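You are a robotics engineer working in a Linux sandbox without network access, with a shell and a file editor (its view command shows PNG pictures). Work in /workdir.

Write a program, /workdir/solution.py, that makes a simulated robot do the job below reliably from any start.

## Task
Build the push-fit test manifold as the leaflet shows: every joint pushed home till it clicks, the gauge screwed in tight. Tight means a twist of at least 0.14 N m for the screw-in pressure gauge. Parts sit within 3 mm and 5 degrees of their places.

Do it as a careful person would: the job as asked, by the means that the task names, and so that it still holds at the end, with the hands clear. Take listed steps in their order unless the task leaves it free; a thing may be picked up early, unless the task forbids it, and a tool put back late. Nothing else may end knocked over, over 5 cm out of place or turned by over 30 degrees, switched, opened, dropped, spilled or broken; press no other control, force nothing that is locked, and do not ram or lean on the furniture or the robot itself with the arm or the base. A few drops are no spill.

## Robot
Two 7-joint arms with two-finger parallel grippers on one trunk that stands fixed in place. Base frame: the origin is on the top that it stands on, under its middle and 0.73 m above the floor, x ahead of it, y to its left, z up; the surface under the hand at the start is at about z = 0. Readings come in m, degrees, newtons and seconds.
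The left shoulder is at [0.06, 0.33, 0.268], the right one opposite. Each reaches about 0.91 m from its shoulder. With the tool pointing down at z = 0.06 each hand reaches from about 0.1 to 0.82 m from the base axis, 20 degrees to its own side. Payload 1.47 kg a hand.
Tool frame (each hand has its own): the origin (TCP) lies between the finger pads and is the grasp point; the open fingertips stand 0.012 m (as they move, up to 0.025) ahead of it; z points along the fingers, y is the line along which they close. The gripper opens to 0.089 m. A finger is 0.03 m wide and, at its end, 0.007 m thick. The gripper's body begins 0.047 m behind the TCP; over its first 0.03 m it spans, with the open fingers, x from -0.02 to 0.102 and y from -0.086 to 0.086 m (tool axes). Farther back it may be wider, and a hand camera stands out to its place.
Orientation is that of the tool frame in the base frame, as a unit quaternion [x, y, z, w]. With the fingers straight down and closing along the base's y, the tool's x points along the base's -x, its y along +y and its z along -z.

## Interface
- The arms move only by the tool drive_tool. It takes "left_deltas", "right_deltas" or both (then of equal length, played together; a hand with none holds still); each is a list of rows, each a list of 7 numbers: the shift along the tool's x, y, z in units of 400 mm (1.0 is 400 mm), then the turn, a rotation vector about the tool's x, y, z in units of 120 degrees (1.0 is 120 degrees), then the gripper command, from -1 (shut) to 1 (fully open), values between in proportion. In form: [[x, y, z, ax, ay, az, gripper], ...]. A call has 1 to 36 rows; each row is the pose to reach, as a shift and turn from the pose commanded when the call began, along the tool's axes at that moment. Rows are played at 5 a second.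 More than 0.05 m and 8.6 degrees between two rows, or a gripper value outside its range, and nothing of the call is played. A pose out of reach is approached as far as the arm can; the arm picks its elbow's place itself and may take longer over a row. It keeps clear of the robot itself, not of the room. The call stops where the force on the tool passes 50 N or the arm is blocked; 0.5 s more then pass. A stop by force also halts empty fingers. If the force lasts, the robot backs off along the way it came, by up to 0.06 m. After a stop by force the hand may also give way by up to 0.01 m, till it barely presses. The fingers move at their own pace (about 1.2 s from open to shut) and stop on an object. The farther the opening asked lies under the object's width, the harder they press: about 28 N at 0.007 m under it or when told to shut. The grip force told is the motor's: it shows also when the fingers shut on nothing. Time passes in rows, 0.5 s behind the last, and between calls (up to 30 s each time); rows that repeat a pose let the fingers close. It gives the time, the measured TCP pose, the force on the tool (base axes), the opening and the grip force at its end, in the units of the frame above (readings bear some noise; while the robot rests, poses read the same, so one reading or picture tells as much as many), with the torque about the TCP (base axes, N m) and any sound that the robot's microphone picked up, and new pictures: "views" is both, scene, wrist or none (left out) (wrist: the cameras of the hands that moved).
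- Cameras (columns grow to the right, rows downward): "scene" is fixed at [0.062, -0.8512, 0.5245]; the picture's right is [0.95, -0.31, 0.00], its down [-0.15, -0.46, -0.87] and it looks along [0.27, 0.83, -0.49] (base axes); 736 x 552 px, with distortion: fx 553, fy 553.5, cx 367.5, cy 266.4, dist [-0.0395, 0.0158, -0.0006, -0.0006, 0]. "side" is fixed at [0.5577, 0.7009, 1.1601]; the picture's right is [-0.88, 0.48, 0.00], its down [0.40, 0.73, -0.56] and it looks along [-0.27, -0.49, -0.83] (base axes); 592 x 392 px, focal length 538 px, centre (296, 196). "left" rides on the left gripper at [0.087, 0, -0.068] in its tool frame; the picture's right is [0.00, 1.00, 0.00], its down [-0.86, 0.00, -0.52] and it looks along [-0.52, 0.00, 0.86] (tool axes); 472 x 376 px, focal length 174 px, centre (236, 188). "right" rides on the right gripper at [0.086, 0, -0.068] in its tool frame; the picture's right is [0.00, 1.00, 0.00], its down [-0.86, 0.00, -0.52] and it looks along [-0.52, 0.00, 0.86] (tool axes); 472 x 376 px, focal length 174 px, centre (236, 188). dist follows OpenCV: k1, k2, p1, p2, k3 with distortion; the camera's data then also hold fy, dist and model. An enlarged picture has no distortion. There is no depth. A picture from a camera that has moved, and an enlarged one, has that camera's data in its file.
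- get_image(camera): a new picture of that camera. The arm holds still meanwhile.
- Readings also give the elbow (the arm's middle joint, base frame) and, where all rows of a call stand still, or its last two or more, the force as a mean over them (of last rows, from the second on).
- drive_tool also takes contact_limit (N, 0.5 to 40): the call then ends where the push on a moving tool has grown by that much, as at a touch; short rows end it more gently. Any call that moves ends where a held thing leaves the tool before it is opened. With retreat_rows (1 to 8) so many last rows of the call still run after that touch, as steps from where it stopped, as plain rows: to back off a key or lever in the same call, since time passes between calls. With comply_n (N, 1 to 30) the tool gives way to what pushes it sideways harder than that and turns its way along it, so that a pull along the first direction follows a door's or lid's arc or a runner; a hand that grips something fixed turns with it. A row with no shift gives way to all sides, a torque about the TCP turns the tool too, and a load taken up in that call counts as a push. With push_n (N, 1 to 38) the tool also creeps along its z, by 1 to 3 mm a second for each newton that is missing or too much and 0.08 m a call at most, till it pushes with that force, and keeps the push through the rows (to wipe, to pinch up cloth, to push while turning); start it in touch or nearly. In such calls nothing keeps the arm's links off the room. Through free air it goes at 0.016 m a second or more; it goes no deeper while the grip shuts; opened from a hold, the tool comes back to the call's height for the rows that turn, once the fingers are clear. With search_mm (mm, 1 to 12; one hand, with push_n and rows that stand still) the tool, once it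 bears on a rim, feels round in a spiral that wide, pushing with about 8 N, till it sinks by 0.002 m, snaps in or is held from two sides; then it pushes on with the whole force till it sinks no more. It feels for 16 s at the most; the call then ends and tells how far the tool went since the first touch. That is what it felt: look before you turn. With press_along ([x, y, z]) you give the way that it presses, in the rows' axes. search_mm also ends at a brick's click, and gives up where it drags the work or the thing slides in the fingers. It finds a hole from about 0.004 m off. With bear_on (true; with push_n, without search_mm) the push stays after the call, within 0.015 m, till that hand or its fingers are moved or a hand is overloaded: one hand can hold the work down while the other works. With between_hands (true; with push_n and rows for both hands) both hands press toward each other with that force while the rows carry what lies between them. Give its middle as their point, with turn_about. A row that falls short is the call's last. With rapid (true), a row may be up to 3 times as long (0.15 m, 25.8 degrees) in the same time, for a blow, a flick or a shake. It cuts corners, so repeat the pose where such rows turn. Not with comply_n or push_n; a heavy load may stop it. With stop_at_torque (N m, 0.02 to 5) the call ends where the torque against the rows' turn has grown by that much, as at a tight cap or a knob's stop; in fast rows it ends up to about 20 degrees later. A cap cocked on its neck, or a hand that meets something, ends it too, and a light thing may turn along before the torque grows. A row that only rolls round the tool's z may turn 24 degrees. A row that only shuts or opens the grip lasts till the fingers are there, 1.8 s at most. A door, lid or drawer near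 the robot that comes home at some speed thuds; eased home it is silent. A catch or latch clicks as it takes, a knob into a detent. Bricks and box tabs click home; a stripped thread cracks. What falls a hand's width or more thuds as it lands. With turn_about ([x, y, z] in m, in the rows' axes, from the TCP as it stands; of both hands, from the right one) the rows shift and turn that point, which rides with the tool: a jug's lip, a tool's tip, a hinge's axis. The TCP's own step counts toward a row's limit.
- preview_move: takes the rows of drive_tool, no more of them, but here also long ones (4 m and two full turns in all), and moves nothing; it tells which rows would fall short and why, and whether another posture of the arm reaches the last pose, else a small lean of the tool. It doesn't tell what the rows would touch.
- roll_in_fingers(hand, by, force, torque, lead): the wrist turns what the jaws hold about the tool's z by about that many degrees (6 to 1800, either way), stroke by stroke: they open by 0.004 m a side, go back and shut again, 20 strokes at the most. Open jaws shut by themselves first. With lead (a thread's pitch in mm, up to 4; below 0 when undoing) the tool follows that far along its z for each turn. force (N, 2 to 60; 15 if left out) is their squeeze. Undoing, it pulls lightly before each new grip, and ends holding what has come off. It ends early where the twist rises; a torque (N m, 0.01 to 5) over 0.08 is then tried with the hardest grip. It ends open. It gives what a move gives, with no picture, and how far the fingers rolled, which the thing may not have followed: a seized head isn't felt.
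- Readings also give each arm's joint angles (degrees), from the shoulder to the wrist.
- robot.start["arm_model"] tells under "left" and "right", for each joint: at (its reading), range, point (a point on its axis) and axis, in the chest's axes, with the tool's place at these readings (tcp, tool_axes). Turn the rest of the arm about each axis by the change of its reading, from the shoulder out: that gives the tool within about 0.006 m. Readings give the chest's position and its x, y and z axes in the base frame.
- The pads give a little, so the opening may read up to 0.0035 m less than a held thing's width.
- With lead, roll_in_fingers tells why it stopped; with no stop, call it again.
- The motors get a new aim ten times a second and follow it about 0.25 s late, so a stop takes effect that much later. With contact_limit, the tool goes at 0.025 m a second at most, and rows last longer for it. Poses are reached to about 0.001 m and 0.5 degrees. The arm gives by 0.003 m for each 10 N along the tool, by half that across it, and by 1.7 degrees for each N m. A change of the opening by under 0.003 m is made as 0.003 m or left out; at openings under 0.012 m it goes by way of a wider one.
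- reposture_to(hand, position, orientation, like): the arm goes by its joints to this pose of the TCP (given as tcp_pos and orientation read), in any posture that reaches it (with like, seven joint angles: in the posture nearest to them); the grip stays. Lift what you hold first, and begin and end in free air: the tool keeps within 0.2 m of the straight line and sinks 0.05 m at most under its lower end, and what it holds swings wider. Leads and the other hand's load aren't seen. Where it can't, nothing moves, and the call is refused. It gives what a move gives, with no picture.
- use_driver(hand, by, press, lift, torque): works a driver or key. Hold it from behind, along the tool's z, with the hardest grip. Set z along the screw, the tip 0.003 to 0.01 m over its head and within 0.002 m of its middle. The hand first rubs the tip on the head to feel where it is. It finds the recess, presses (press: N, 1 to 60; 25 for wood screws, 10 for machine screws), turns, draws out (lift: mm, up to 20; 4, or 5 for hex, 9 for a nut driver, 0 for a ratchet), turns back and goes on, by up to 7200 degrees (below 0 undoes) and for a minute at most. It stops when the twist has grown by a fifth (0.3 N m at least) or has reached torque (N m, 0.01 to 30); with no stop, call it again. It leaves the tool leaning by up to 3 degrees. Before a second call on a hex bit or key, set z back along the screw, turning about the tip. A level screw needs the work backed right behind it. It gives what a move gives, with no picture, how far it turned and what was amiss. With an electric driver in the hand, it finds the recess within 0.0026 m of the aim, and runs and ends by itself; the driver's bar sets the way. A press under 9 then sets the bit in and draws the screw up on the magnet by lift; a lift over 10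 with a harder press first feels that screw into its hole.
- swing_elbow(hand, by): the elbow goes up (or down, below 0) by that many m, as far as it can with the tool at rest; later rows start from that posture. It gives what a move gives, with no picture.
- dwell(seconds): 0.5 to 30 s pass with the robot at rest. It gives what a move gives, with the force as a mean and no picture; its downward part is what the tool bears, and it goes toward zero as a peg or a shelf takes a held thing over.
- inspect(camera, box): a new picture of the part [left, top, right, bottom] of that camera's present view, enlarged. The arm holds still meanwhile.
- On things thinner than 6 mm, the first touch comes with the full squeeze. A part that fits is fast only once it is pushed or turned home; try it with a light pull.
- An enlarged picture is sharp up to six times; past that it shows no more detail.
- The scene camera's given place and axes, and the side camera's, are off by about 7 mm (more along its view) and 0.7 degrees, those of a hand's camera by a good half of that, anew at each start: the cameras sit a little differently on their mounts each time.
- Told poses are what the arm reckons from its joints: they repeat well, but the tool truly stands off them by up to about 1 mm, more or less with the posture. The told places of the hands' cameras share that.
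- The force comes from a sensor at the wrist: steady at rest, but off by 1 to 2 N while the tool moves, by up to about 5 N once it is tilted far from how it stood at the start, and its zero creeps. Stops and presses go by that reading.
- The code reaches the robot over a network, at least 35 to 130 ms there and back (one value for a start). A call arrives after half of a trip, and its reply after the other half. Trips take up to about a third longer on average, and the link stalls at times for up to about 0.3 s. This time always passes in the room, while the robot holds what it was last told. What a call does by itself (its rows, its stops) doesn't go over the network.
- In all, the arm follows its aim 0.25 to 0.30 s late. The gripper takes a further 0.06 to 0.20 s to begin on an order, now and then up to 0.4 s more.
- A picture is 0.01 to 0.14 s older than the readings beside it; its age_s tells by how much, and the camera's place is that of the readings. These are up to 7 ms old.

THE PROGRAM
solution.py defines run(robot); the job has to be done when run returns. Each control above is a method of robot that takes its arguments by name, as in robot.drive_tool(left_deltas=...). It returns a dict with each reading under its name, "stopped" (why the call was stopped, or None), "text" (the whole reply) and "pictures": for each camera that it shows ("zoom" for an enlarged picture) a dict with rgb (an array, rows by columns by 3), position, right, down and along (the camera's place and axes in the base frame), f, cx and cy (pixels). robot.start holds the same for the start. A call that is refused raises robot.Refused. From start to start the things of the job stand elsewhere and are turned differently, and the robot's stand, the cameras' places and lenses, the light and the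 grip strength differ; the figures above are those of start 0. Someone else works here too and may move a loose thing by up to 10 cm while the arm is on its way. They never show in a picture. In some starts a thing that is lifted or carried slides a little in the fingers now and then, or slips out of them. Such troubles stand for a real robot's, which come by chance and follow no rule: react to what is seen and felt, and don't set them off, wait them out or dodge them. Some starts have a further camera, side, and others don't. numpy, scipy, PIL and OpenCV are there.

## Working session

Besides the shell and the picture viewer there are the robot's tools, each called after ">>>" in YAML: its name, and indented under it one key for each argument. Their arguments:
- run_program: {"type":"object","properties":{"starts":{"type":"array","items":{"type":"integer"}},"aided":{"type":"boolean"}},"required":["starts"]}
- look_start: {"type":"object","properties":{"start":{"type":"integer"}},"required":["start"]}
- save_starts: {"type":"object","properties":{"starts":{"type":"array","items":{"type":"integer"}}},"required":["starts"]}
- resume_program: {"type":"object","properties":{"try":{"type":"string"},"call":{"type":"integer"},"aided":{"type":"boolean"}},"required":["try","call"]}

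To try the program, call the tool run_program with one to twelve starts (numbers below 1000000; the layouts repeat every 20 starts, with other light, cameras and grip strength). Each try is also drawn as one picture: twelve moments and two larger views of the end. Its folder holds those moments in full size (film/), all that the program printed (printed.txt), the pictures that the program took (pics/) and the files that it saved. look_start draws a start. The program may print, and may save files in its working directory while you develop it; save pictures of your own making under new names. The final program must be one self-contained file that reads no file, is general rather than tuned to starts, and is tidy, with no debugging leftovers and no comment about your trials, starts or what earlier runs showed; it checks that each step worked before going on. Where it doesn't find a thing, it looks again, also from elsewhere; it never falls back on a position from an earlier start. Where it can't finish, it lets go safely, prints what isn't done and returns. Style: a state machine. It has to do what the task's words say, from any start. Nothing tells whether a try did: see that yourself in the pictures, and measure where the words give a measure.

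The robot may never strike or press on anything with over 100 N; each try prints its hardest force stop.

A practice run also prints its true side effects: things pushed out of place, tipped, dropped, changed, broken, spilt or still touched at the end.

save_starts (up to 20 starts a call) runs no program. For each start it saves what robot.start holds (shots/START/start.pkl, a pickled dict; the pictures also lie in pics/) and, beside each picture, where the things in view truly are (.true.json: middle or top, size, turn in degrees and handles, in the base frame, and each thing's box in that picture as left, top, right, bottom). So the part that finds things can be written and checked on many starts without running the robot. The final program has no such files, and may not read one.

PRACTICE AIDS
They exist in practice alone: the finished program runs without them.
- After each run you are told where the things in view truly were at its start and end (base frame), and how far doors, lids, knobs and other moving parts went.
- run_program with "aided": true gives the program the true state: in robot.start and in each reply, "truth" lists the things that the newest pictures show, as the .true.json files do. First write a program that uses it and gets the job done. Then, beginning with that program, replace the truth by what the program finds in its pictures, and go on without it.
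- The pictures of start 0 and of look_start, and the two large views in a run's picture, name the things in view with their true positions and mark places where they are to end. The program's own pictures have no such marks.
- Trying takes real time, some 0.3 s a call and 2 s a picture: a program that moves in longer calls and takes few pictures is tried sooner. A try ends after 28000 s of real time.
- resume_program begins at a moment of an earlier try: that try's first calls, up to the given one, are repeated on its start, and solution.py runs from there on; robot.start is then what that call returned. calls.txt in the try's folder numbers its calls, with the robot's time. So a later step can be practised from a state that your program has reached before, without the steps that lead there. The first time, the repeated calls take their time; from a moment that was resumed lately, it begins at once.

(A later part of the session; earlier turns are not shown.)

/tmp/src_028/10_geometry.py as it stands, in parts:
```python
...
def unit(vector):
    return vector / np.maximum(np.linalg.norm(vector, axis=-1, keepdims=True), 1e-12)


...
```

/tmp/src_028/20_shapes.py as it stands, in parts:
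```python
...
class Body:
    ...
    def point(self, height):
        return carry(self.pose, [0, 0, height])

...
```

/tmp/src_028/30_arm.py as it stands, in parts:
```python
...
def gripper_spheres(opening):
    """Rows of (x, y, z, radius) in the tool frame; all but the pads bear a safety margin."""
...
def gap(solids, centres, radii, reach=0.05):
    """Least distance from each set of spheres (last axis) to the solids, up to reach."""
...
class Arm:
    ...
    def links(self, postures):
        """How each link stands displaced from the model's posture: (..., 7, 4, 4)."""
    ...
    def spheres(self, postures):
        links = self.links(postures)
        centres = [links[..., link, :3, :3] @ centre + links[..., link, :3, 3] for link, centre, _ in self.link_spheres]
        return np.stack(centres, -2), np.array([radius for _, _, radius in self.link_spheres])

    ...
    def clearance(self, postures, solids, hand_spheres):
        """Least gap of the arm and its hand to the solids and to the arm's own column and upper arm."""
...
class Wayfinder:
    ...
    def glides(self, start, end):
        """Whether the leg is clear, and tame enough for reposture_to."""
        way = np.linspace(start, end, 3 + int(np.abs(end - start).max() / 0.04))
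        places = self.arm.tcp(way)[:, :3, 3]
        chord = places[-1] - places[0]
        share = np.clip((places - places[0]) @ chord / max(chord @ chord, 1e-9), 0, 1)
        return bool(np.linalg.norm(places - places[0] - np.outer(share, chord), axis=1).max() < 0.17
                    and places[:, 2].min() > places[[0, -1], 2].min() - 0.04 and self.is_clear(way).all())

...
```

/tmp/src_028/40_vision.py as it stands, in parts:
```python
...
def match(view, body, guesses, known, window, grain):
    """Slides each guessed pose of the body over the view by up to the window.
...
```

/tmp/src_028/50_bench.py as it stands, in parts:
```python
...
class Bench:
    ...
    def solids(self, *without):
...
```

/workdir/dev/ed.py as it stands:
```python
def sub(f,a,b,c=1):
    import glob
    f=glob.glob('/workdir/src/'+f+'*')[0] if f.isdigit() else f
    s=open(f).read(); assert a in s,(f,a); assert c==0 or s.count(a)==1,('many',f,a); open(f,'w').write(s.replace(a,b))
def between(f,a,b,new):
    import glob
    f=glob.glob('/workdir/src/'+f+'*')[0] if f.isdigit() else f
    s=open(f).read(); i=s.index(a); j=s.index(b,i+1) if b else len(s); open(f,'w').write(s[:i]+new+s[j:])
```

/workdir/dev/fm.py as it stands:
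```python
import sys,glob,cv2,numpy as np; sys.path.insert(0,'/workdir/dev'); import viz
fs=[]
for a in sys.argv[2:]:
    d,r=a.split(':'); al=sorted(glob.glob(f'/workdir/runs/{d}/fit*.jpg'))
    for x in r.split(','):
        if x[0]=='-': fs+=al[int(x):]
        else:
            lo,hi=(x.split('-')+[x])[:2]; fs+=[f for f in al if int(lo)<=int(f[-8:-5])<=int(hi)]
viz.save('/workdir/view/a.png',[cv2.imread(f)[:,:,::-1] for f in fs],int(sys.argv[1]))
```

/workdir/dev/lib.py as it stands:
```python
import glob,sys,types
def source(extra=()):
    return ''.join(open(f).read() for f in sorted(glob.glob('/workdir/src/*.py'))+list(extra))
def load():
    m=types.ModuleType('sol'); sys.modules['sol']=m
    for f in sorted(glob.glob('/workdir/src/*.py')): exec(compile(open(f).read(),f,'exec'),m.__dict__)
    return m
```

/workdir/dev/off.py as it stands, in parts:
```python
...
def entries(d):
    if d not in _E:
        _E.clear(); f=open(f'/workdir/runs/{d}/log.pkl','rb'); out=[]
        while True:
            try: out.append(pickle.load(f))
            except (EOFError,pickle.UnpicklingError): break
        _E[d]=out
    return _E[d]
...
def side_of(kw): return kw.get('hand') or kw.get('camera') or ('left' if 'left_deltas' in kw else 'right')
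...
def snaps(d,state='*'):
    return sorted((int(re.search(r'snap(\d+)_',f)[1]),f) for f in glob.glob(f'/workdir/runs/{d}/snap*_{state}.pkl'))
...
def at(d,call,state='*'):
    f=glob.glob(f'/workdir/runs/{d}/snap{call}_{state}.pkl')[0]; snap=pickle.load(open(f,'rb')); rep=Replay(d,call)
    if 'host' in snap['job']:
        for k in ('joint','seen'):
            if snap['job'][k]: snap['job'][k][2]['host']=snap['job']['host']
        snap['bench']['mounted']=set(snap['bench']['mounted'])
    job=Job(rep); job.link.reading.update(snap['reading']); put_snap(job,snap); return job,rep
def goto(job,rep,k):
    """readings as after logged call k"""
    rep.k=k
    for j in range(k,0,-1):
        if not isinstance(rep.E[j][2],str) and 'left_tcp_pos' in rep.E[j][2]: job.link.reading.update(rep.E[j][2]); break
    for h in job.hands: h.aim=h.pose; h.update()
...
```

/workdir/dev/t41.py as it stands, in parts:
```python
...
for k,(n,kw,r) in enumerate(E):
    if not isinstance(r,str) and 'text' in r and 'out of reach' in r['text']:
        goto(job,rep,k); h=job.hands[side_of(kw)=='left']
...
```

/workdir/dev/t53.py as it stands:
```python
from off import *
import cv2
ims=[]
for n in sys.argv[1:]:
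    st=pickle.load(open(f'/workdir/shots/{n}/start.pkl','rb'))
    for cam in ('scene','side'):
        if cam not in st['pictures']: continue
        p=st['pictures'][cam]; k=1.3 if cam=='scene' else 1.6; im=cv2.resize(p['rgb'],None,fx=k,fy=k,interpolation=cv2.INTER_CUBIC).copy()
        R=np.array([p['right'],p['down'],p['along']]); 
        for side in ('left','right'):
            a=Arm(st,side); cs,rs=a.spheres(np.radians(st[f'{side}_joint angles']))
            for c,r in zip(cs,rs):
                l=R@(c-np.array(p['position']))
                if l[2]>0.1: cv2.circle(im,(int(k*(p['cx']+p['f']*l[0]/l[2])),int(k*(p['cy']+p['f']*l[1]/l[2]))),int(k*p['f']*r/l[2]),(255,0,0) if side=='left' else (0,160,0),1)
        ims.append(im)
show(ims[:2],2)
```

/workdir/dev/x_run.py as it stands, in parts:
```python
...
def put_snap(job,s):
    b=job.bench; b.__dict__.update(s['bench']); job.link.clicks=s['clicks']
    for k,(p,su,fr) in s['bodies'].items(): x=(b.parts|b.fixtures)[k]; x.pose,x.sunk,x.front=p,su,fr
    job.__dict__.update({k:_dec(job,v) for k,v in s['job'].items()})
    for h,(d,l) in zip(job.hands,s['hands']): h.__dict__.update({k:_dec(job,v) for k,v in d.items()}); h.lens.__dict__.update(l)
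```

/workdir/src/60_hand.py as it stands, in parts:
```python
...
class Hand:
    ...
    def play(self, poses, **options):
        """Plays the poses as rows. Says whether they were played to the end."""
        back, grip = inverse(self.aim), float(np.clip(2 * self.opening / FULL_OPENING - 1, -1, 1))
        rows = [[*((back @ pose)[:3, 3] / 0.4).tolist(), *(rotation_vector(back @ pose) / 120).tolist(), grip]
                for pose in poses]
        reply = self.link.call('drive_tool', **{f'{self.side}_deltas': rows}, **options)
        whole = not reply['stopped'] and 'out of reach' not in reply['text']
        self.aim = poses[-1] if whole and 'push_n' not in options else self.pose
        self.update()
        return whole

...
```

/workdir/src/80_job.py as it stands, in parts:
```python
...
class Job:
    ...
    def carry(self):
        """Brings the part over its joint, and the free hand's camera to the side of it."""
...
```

View /workdir/view/a.png

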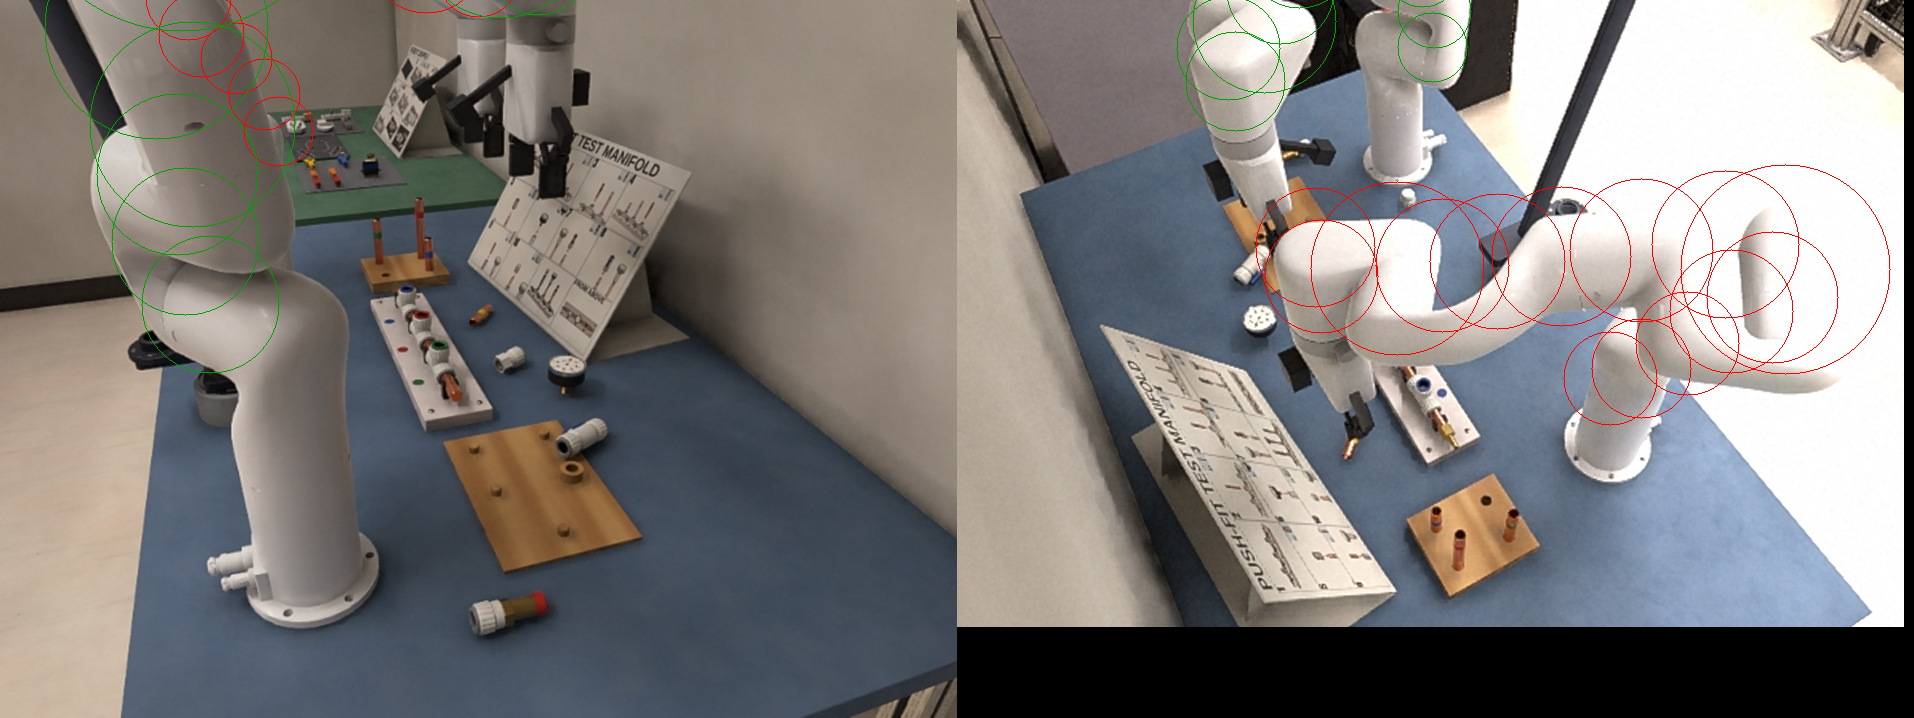

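```bash
cd /workdir/dev; grep -n "== grip" ../runs/025_start61/log.txt | tail -4; cat > t52.py <<'E'
from off import *
def frames(arm,q):
    L=arm.links(q); ax=(L[:,:3,:3]@arm.axes[...,None])[...,0]; pts=(L[:,:3,:3]@arm.points[...,None])[...,0]+L[:,:3,3]
    return ax,pts
for d,c,k in (('031_start141',274,278),('031_start141',285,289),('025_start61',None,277)):
    if c is None: c=[c for c,f in snaps(d,'grip') if c<k][-1]
    job,rep=at(d,c,'grip'); h=job.hand; b=job.bench
    goto(job,rep,k); ax,pts=frames(h.arm,h.posture)
    al=ax[4]*np.sign(ax[4]@(pts[5]-pts[3])); lat=ax[3]; off=np.cross(al,lat); off*=np.sign(off@(pts[3]-pts[5]))
    o=pts[5]+al*((pts[3]-pts[5])@al); R=np.array([al,off,lat])
    print(d,k,np.degrees(h.posture).round(),'elbow',R@(pts[3]-o),'wrist',R@(pts[5]-o),'j6 axis',R@ax[5], 'lat',lat)
    for n in b.mounted:
        p=b.parts[n]; top=np.array([p.point(p.length)+p.radius*np.array([np.cos(a),np.sin(a),0]) for a in np.linspace(0,6.28,24)])
        l=(top-o)@R.T; i=np.argmin(np.linalg.norm(l[:,1:],axis=1)); print('   ',n,l[i], l.mean(0))
a=h.arm; print(a.axes, a.points, np.degrees(a.model_posture))
E
python t52.py
```

```text
572:== grip shut-off valve call 325 pitch 105 [16.  0.  6.] cost 0.09 right
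620:== grip shut-off valve call 353 pitch -60 [-17.   0.  16.] cost 1.51 left
731:== grip yellow pipe call 422 pitch 75 [22.  0. 48.] cost 1.42 left
807:== grip stop end call 459 pitch 0 [-0.  0. 26.] cost 0.53 left
031_start141 278 [ 50.  74.  48.  53. -37.  49.  15.] elbow [-0.      0.0775  0.    ] wrist [ 0.3425  0.     -0.    ] j6 axis [ 0.     -0.599   0.8007] lat [ 0.6513  0.2758 -0.7069]
    gauge [0.1269 0.0452 0.0829] [0.1081 0.0376 0.0987]
    red pipe [0.1319 0.0732 0.1309] [0.1263 0.071  0.1357]
    gauge fitting [0.1292 0.0618 0.1125] [0.1191 0.0578 0.121 ]
    green pipe [0.2314 0.0723 0.1259] [0.2258 0.07   0.1306]
    blue pipe [0.0625 0.1251 0.197 ] [0.056  0.1244 0.2008]
    relief valve [0.2194 0.0442 0.0884] [0.2093 0.0402 0.0968]
031_start141 289 [  48.   74.   51.   54.  -40.   52. -164.] elbow [-0.      0.0775  0.    ] wrist [ 0.3425 -0.     -0.    ] j6 axis [ 0.     -0.6468  0.7627] lat [ 0.6144  0.2501 -0.7483]
    gauge [0.1278 0.0459 0.0844] [0.1085 0.0375 0.0991]
    red pipe [0.1309 0.0716 0.1339] [0.1251 0.0691 0.1383]
    gauge fitting [0.1289 0.0611 0.1149] [0.1185 0.0566 0.1227]
    green pipe [0.2305 0.0714 0.1325] [0.2247 0.0689 0.1369]
    blue pipe [0.0588 0.12   0.1998] [0.0521 0.1191 0.2033]
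    relief valve [0.22   0.0451 0.0933] [0.2097 0.0406 0.1011]
025_start61 277 [ 50.  73.  46.  55. -38.  48.  16.] elbow [-0.      0.0775 -0.    ] wrist [ 0.3425 -0.      0.    ] j6 axis [ 0.     -0.6116  0.7912] lat [ 0.6605  0.2865 -0.694 ]
    gauge [0.1284 0.0425 0.0817] [0.1096 0.0358 0.0977]
    red pipe [0.1352 0.0709 0.1292] [0.1296 0.0689 0.1341]
    gauge fitting [0.1317 0.0594 0.111 ] [0.1217 0.0558 0.1196]
    green pipe [0.2345 0.0661 0.1229] [0.2289 0.0641 0.1278]
    blue pipe [0.0687 0.1263 0.1954] [0.0622 0.1259 0.1993]
    relief valve [0.2209 0.038  0.086 ] [0.2108 0.0344 0.0946]
[[ 0.      0.     -1.    ]
 [ 0.632   0.775   0.    ]
 [ 0.2223 -0.1814 -0.958 ]
 [ 0.4209  0.9041 -0.0735]
 [-0.8634  0.4242  0.2733]
 [ 0.4409  0.8976 -0.0003]
 [-0.0002  0.0004  1.    ]] [[ 0.0602  0.3299  0.2679]
 [ 0.0602  0.3299  0.2679]
 [-0.0049  0.383   0.5486]
 [ 0.0412  0.3627  0.5632]
 [ 0.3585  0.2135  0.5439]
 [ 0.3585  0.2135  0.5439]
 [ 0.4268  0.1798  0.4469]] [  39.18  -16.67  -14.83  122.05   -4.36   74.12 -153.84]
```

```bash
cd /workdir; cat > /tmp/e1.py <<'E'
import sys; sys.path.insert(0,'dev')
from ed import *
between('30','        forearm = wrist + self.axes[4]','        foot = shift','''        along, forearm = unit(upper - self.shoulder), self.axes[4] * np.sign((wrist - elbow) @ self.axes[4])
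        offset = elbow - wrist - forearm * ((elbow - wrist) @ forearm)
        self.link_spheres = (       # (link, centre, radius); the links swing out to one side to meet their joints
            [(1, self.shoulder + out * self.axes[1] + up * along, 0.057) for out, up in ((0.068, 0), (0.066, 0.06), (0.04, 0.12))]
            + [(2, self.shoulder + share * (upper - self.shoulder), 0.066) for share in (0.55, 0.75)]
            + [(2, elbow, 0.095)]
            + [(3, wrist - back * forearm + share * offset + out * self.axes[3], 0.068)
               for back, share, out in ((0.315, 0.8, 0.06), (0.245, 0.4, 0.04), (0.18, 0.1, 0.012))]
            + [(4, wrist - back * forearm + out * self.axes[5], 0.06)
               for back, out in ((0.115, 0.022), (0.06, 0.046), (0, 0.056), (0, -0.012))]
            + [(6, carry(self.tool, [0, 0, -back]), 0.056) for back in (0.22, 0.265)])
''')
E
python /tmp/e1.py; sed -n '/def __init__(self, start, side)/,/self.berth/p' src/30_arm.py; cd dev; python - <<'E'
import pickle
for n in range(20):
    st=pickle.load(open(f'/workdir/shots/{n}/start.pkl','rb')); print(n,[(c,[round(x,2) for x in p['position']]) for c,p in st['pictures'].items() if c in('scene','side')])
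E
```

```text
    def __init__(self, start, side):
        model = start['arm_model'][side]
        chest = frame(start['chest position'], np.transpose(start['chest axes']))
        self.model_posture = np.radians(model['at'])
        self.low, self.high = np.radians(model['range']).T
        self.points = carry(chest, model['point'])
        self.axes = unit(np.array(model['axis']) @ chest[:3, :3].T)
        self.cross = np.cross(np.eye(3), self.axes[:, None])
        self.tool = chest @ frame(model['tcp'], Rotation.from_matrix(np.transpose(model['tool_axes'])).as_matrix())
        self.shoulder, upper, elbow, wrist = self.points[[1, 2, 3, 5]]
        along, forearm = unit(upper - self.shoulder), self.axes[4] * np.sign((wrist - elbow) @ self.axes[4])
        offset = elbow - wrist - forearm * ((elbow - wrist) @ forearm)
        self.link_spheres = (       # (link, centre, radius); the links swing out to one side to meet their joints
            [(1, self.shoulder + out * self.axes[1] + up * along, 0.057) for out, up in ((0.068, 0), (0.066, 0.06), (0.04, 0.12))]
            + [(2, self.shoulder + share * (upper - self.shoulder), 0.066) for share in (0.55, 0.75)]
            + [(2, elbow, 0.095)]
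            + [(3, wrist - back * forearm + share * offset + out * self.axes[3], 0.068)
               for back, share, out in ((0.315, 0.8, 0.06), (0.245, 0.4, 0.04), (0.18, 0.1, 0.012))]
            + [(4, wrist - back * forearm + out * self.axes[5], 0.06)
               for back, out in ((0.115, 0.022), (0.06, 0.046), (0, 0.056), (0, -0.012))]
            + [(6, carry(self.tool, [0, 0, -back]), 0.056) for back in (0.22, 0.265)])
        foot = shift(*self.shoulder[:2])
        self.column = [cylinder(64, 0, 12, foot), cylinder(52, 0, 200, foot), cylinder(58, 200, 320, foot),
                       box((-100, 0), (-35, 35), (0, 70), foot)]
        self.berth = [replace(solid, bulge=SELF_GAP) for solid in self.column[1:]] + self.column[:1]
0 [('scene', [np.float64(0.06), np.float64(-0.85), np.float64(0.52)]), ('side', [np.float64(0.56), np.float64(0.7), np.float64(1.16)])]
1 [('scene', [np.float64(0.37), np.float64(-0.74), np.float64(0.79)]), ('side', [np.float64(0.04), np.float64(0.04), np.float64(1.11)])]
2 [('scene', [np.float64(-0.18), np.float64(0.36), np.float64(0.87)]), ('side', [np.float64(0.46), np.float64(0.5), np.float64(0.87)])]
3 [('scene', [np.float64(-0.3), np.float64(-0.54), np.float64(1.21)]), ('side', [np.float64(0.52), np.float64(-0.66), np.float64(1.21)])]
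4 [('scene', [np.float64(0.32), np.float64(-0.81), np.float64(0.69)]), ('side', [np.float64(-0.08), np.float64(0.06), np.float64(1.06)])]
5 [('scene', [np.float64(0.59), np.float64(-0.64), np.float64(0.81)]), ('side', [np.float64(-0.06), np.float64(-0.1), np.float64(1.04)])]
6 [('scene', [np.float64(-0.0), np.float64(0.46), np.float64(0.92)]), ('side', [np.float64(0.43), np.float64(-0.76), np.float64(0.82)])]
7 [('scene', [np.float64(0.21), np.float64(-0.8), np.float64(0.84)]), ('side', [np.float64(-0.03), np.float64(-0.13), np.float64(1.09)])]
8 [('scene', [np.float64(-0.05), np.float64(-1.04), np.float64(0.61)]), ('side', [np.float64(0.48), np.float64(-0.53), np.float64(0.74)])]
9 [('scene', [np.float64(-0.58), np.float64(0.99), np.float64(1.34)]), ('side', [np.float64(-0.04), np.float64(-0.48), np.float64(0.95)])]
10 [('scene', [np.float64(-0.29), np.float64(0.53), np.float64(0.67)]), ('side', [np.float64(0.01), np.float64(-0.06), np.float64(1.05)])]
11 [('scene', [np.float64(0.39), np.float64(0.81), np.float64(0.7)]), ('side', [np.float64(-0.62), np.float64(1.98), np.float64(0.74)])]
12 [('scene', [np.float64(0.46), np.float64(0.7), np.float64(0.97)]), ('side', [np.float64(-0.05), np.float64(0.01), np.float64(1.18)])]
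13 [('scene', [np.float64(0.25), np.float64(-0.71), np.float64(0.73)]), ('side', [np.float64(0.05), np.float64(0.73), np.float64(0.73)])]
14 [('scene', [np.float64(-0.15), np.float64(0.3), np.float64(0.95)]), ('side', [np.float64(0.24), np.float64(-1.12), np.float64(0.97)])]
15 [('scene', [np.float64(0.11), np.float64(0.82), np.float64(0.64)]), ('side', [np.float64(0.18), np.float64(-0.74), np.float64(0.64)])]
16 [('scene', [np.float64(0.22), np.float64(0.82), np.float64(0.71)]), ('side', [np.float64(-0.22), np.float64(-0.37), np.float64(0.88)])]
17 [('scene', [np.float64(0.54), np.float64(1.07), np.float64(1.15)]), ('side', [np.float64(-0.73), np.float64(0.97), np.float64(1.42)])]
18 [('scene', [np.float64(-0.15), np.float64(-0.55), np.float64(0.91)]), ('side', [np.float64(-0.07), np.float64(-1.05), np.float64(1.52)])]
19 [('scene', [np.float64(0.12), np.float64(-0.69), np.float64(0.61)]), ('side', [np.float64(0.35), np.float64(0.82), np.float64(0.61)])]
```

```bash
cd /workdir/dev; sed -i 's/show(ims\[:2\],2)/show([ims[int(i)] for i in sys.argv[1].split(",")],2)/; s/for n in sys.argv\[1:\]/for n in sys.argv[2:]/; s/k=1.3 if cam==.scene. else 1.6/k=1.0 if cam=="scene" else 1.25/' t53.py; python t53.py 0,1,2,4 3 12 18
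```

```text
(no output)
```

View /workdir/view/a.png

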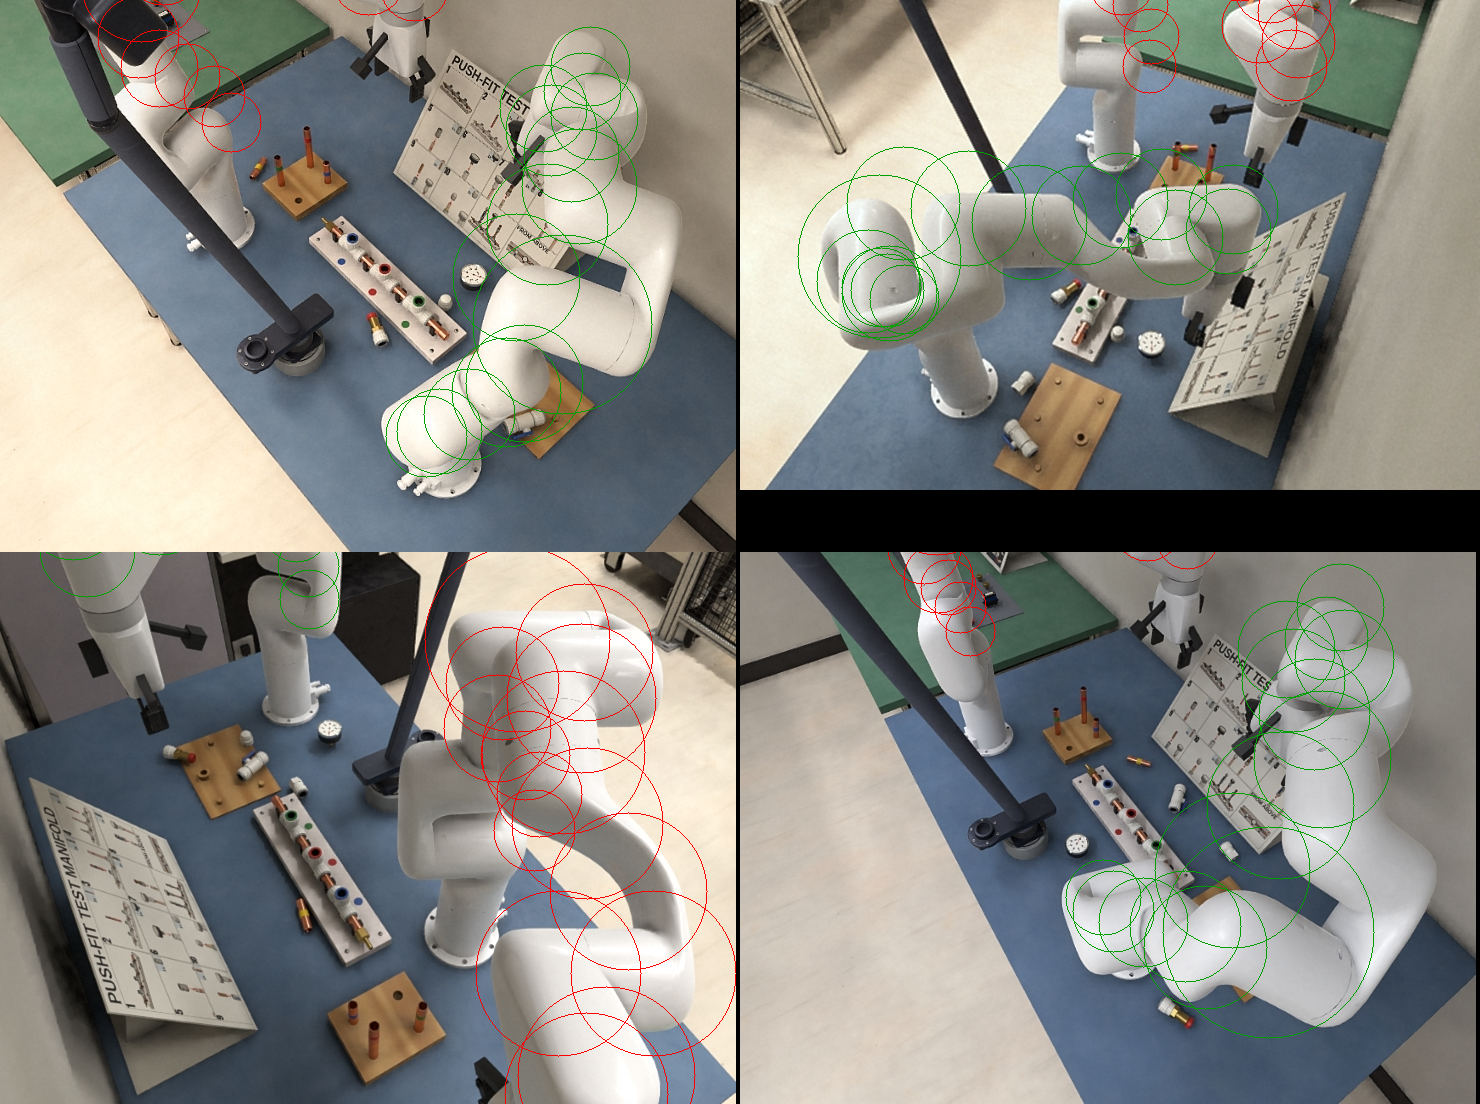

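```bash
cd /workdir; cat > /tmp/e1.py <<'E'
import sys; sys.path.insert(0,'dev')
from ed import *
between('30','        self.link_spheres = (','        foot = shift','''        outward = np.sign(self.shoulder[1]) * self.axes     # the links swing out to one side to meet their joints
        self.link_spheres = (       # (link, centre, radius)
            [(1, self.shoulder + up * along - out * outward[1], 0.057) for out, up in ((0.068, 0), (0.066, 0.06), (0.04, 0.12))]
            + [(2, self.shoulder + share * (upper - self.shoulder), 0.066) for share in (0.55, 0.75)]
            + [(2, elbow, 0.095)]
            + [(3, wrist - back * forearm + share * offset + out * outward[3], 0.068)
               for back, share, out in ((0.315, 0.8, 0.06), (0.245, 0.4, 0.04), (0.18, 0.1, 0.012))]
            + [(4, wrist - back * forearm + out * outward[5], 0.06)
               for back, out in ((0.115, 0.022), (0.06, 0.046), (0, 0.056), (0, -0.012))]
            + [(6, carry(self.tool, [0, 0, -back]), 0.056) for back in (0.22, 0.265)])
''')
E
python /tmp/e1.py; cd dev;  python t53.py 0,1,2,4 3 12 18
```

```text
(no output)
```

View /workdir/view/a.png

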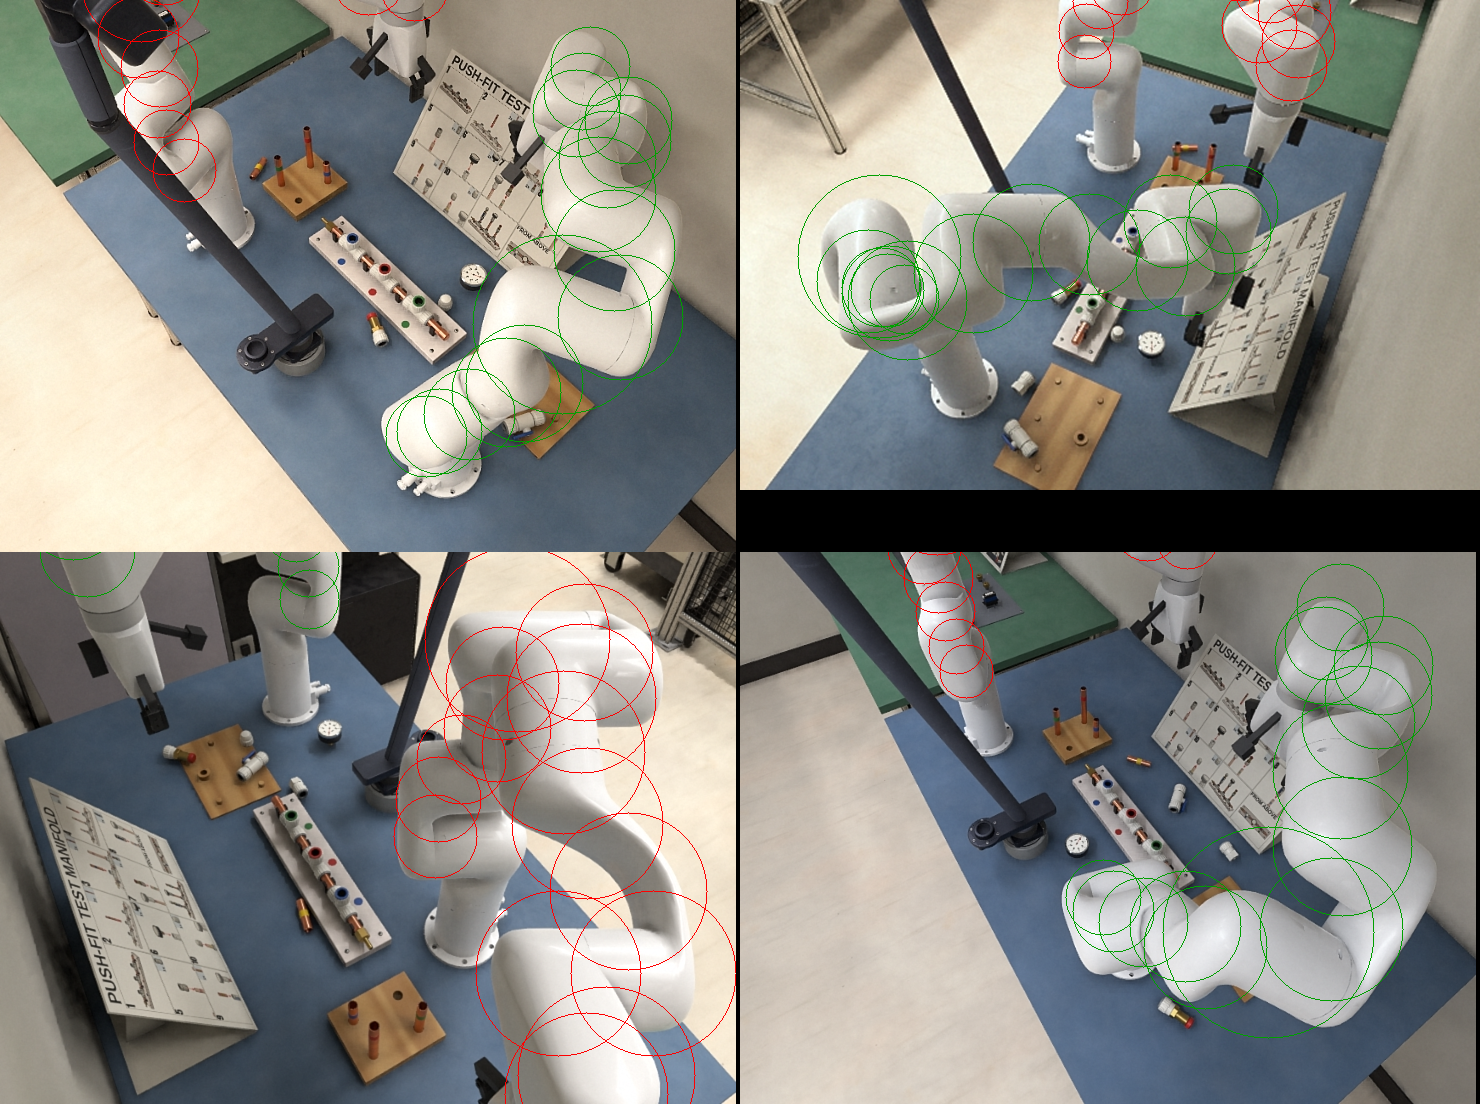

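```bash
cd /workdir; sed -i 's/out \* outward\[3\], 0.068)/out * outward[3], 0.072)/; s/out \* outward\[5\], 0.06)/out * outward[5], 0.062)/' src/30_arm.py; cd dev; cat > t54.py <<'E'
from off import *
import os
for d in sys.argv[1:]:
    sn=snaps(d); E=entries(d); out=[]; own=[]; bad=[]
    for i,(c,f) in enumerate(sn):
        nxt=sn[i+1][0] if i+1<len(sn) else len(E)-1
        if nxt==c or c<40: continue
        s=pickle.load(open(f,'rb'))
        if i==0 or 'job' not in globals(): job,rep=at(d,c,s['state'])
        put_snap(job,s)
        sol=job.bench.solids()
        for k in range(c+1,nxt+1):
            n,kw,r=E[k]
            if isinstance(r,str) or n not in('drive_tool','reposture_to'): continue
            side=side_of(kw); h=job.hands[side=='left']; q=np.radians(r[f'{side}_joint angles'])
            cs,rs=h.arm.spheres(q); g=float(gap(sol,cs,rs)); o=float(h.arm.clearance(q,[],gripper_spheres(r[f'{side}_width'])))
            out.append((round(g*1000),k,side[0])); own.append((round(o*1000),k,side[0]))
            if 'out of reach' in r['text'] : bad.append((k,side[0],round(o*1000)))
    del job
    print(d,'room',sorted(out)[:6],'own',sorted(own)[:8],'oor',bad)
E
python t54.py 031_start141 031_start123 031_start144 031_start147 031_start149 028_start134 028_start126 028_start132 028_start133 028_start139 028_start125
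```

```text
031_start141 room [(-22, 278, 'l'), (-20, 289, 'l'), (-17, 288, 'l'), (-13, 290, 'l'), (-12, 286, 'l'), (-11, 277, 'l')] own [(2, 316, 'r'), (2, 317, 'r'), (2, 319, 'r'), (29, 332, 'r'), (35, 320, 'r'), (35, 321, 'r'), (40, 324, 'r'), (41, 323, 'r')] oor []
031_start123 room [(8, 226, 'l'), (9, 227, 'l'), (14, 255, 'r'), (15, 256, 'r'), (20, 283, 'r'), (21, 254, 'r')] own [(19, 266, 'l'), (19, 267, 'l'), (26, 119, 'l'), (26, 120, 'l'), (29, 342, 'r'), (29, 416, 'r'), (30, 343, 'r'), (38, 400, 'l')] oor []
031_start144 room [(20, 172, 'l'), (21, 173, 'l'), (26, 64, 'l'), (26, 65, 'l'), (26, 213, 'r'), (26, 310, 'r')] own [(24, 316, 'l'), (24, 317, 'l'), (26, 94, 'l'), (26, 95, 'l'), (38, 396, 'l'), (40, 394, 'l'), (41, 278, 'r'), (42, 385, 'l')] oor []
031_start147 room [(-12, 426, 'l'), (-12, 427, 'l'), (4, 336, 'l'), (9, 425, 'l'), (13, 423, 'l'), (14, 428, 'l')] own [(50, 56, 'l'), (50, 57, 'l'), (50, 58, 'l'), (50, 60, 'l'), (50, 62, 'l'), (50, 63, 'l'), (50, 64, 'l'), (50, 65, 'l')] oor []
031_start149 room [(22, 131, 'l'), (24, 234, 'r'), (32, 389, 'l'), (33, 380, 'l'), (33, 381, 'l'), (35, 67, 'l')] own [(16, 205, 'r'), (16, 207, 'r'), (16, 208, 'r'), (17, 210, 'r'), (18, 209, 'r'), (33, 131, 'l'), (38, 133, 'l'), (39, 132, 'l')] oor []
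028_start134 room [(10, 318, 'l'), (11, 319, 'l'), (17, 267, 'l'), (18, 263, 'l'), (18, 264, 'l'), (18, 265, 'l')] own [(50, 55, 'l'), (50, 56, 'l'), (50, 57, 'l'), (50, 58, 'l'), (50, 60, 'l'), (50, 62, 'l'), (50, 63, 'l'), (50, 64, 'l')] oor [(91, 'r', 50), (100, 'r', 50)]
028_start126 room [(2, 458, 'l'), (8, 229, 'r'), (10, 254, 'r'), (16, 220, 'r'), (16, 221, 'r'), (20, 100, 'l')] own [(22, 164, 'l'), (22, 165, 'l'), (50, 56, 'l'), (50, 57, 'l'), (50, 58, 'l'), (50, 60, 'l'), (50, 62, 'l'), (50, 63, 'l')] oor []
028_start132 room [(16, 313, 'l'), (23, 67, 'l'), (25, 68, 'l'), (25, 75, 'l'), (26, 159, 'r'), (26, 182, 'l')] own [(45, 223, 'l'), (45, 224, 'l'), (50, 52, 'l'), (50, 53, 'l'), (50, 54, 'l'), (50, 55, 'l'), (50, 57, 'l'), (50, 59, 'l')] oor []
028_start133 room [(12, 387, 'r'), (13, 388, 'r'), (14, 290, 'r'), (14, 291, 'r'), (15, 289, 'r'), (15, 292, 'r')] own [(27, 360, 'l'), (50, 52, 'l'), (50, 53, 'l'), (50, 54, 'r'), (50, 55, 'r'), (50, 56, 'r'), (50, 58, 'r'), (50, 59, 'r')] oor []
028_start139 room [(9, 269, 'r'), (9, 270, 'r'), (15, 268, 'r'), (16, 217, 'l'), (16, 271, 'r'), (18, 266, 'r')] own [(50, 52, 'l'), (50, 53, 'l'), (50, 54, 'l'), (50, 55, 'l'), (50, 57, 'l'), (50, 59, 'l'), (50, 60, 'l'), (50, 61, 'l')] oor []
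028_start125 room [(-10, 413, 'l'), (1, 405, 'l'), (2, 404, 'l'), (12, 259, 'r'), (14, 479, 'r'), (14, 480, 'r')] own [(50, 51, 'l'), (50, 52, 'l'), (50, 53, 'r'), (50, 54, 'r'), (50, 55, 'r'), (50, 56, 'r'), (50, 59, 'r'), (50, 61, 'r')] oor []
```

```bash
cd /workdir; grep -n "in_tool" runs/031_start144/log.txt | tail -16 | cut -c1-90; python dev/fm.py 3 031_start144:97,99,101; python - <<'E'
import glob,re,collections,numpy as np
res=collections.defaultdict(list)
for f in sorted(glob.glob('/workdir/runs/02[5-9]*/log.txt')+glob.glob('/workdir/runs/03*/log.txt')):
    last=None
    for l in open(f):
        m=re.match(r'\s+in_tool \[(.*?)\] \[(.*?)\]',l)
        if m: last=[np.array(x.split(),float) for x in m.groups()]
        m=re.match(r'== seat (.*) call',l)
        if m and last is not None: res[m[1]].append((last[1][1],last[0][1]))
for k,v in res.items():
    v=np.array(v); print(k,len(v),'tilt deg: sd %.2f max %.1f'%(np.degrees(v[:,0]).std(),np.degrees(np.abs(v[:,0]).max())),'y sd %.2f max %.1f'%(v[:,1].std(),np.abs(v[:,1]).max()))
E
```

```text
670:   in_tool [20.3  0.1 50.6] [-0.703 -0.015 -0.711]
672:   in_tool [20.3  0.1 50.6] [-0.703 -0.015 -0.711]
718:   in_tool [-0.4  0.4 26.8] [ 0.052  0.    -0.999]
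724:   in_tool [-1.9  0.3 26.8] [ 0.158  0.017 -0.987]
731:   in_tool [ 0.8 -0.6 26.7] [-0.025  0.053 -0.998]
733:   in_tool [ 0.8 -0.6 26.7] [-0.025  0.053 -0.998]
739:   in_tool [ 1.  -0.8 26.1] [ 0.     0.053 -0.999]
741:   in_tool [ 1.  -0.8 26.1] [ 0.     0.053 -0.999]
747:   in_tool [ 0.7 -0.7 26.8] [-0.013  0.054 -0.998]
749:   in_tool [ 0.7 -0.7 26.8] [-0.013  0.054 -0.998]
802:   in_tool [-2.1  0.1 15. ] [ 0.038  0.045 -0.998]
809:   in_tool [-1.3  0.4 15.5] [ 0.016  0.044 -0.999]
816:   in_tool [ 0.8  0.2 13.5] [-0.027  0.038 -0.999]
818:   in_tool [ 0.8  0.2 13.5] [-0.027  0.038 -0.999]
824:   in_tool [ 1.1  0.3 13.6] [-0.039  0.036 -0.999]
826:   in_tool [ 1.1  0.3 13.6] [-0.039  0.036 -0.999]
red pipe 24 tilt deg: sd 0.27 max 1.2 y sd 0.66 max 1.8
blue pipe 22 tilt deg: sd 0.34 max 0.9 y sd 0.48 max 1.4
green pipe 22 tilt deg: sd 0.48 max 1.1 y sd 0.54 max 1.3
gauge fitting 21 tilt deg: sd 0.38 max 0.9 y sd 0.51 max 1.1
gauge 21 tilt deg: sd 0.41 max 1.0 y sd 0.76 max 1.9
relief valve 20 tilt deg: sd 0.59 max 1.4 y sd 0.52 max 1.1
shut-off valve 21 tilt deg: sd 0.71 max 2.4 y sd 3.13 max 6.7
yellow pipe 16 tilt deg: sd 0.39 max 0.9 y sd 0.52 max 0.9
stop end 16 tilt deg: sd 0.89 max 3.1 y sd 0.56 max 1.2
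```

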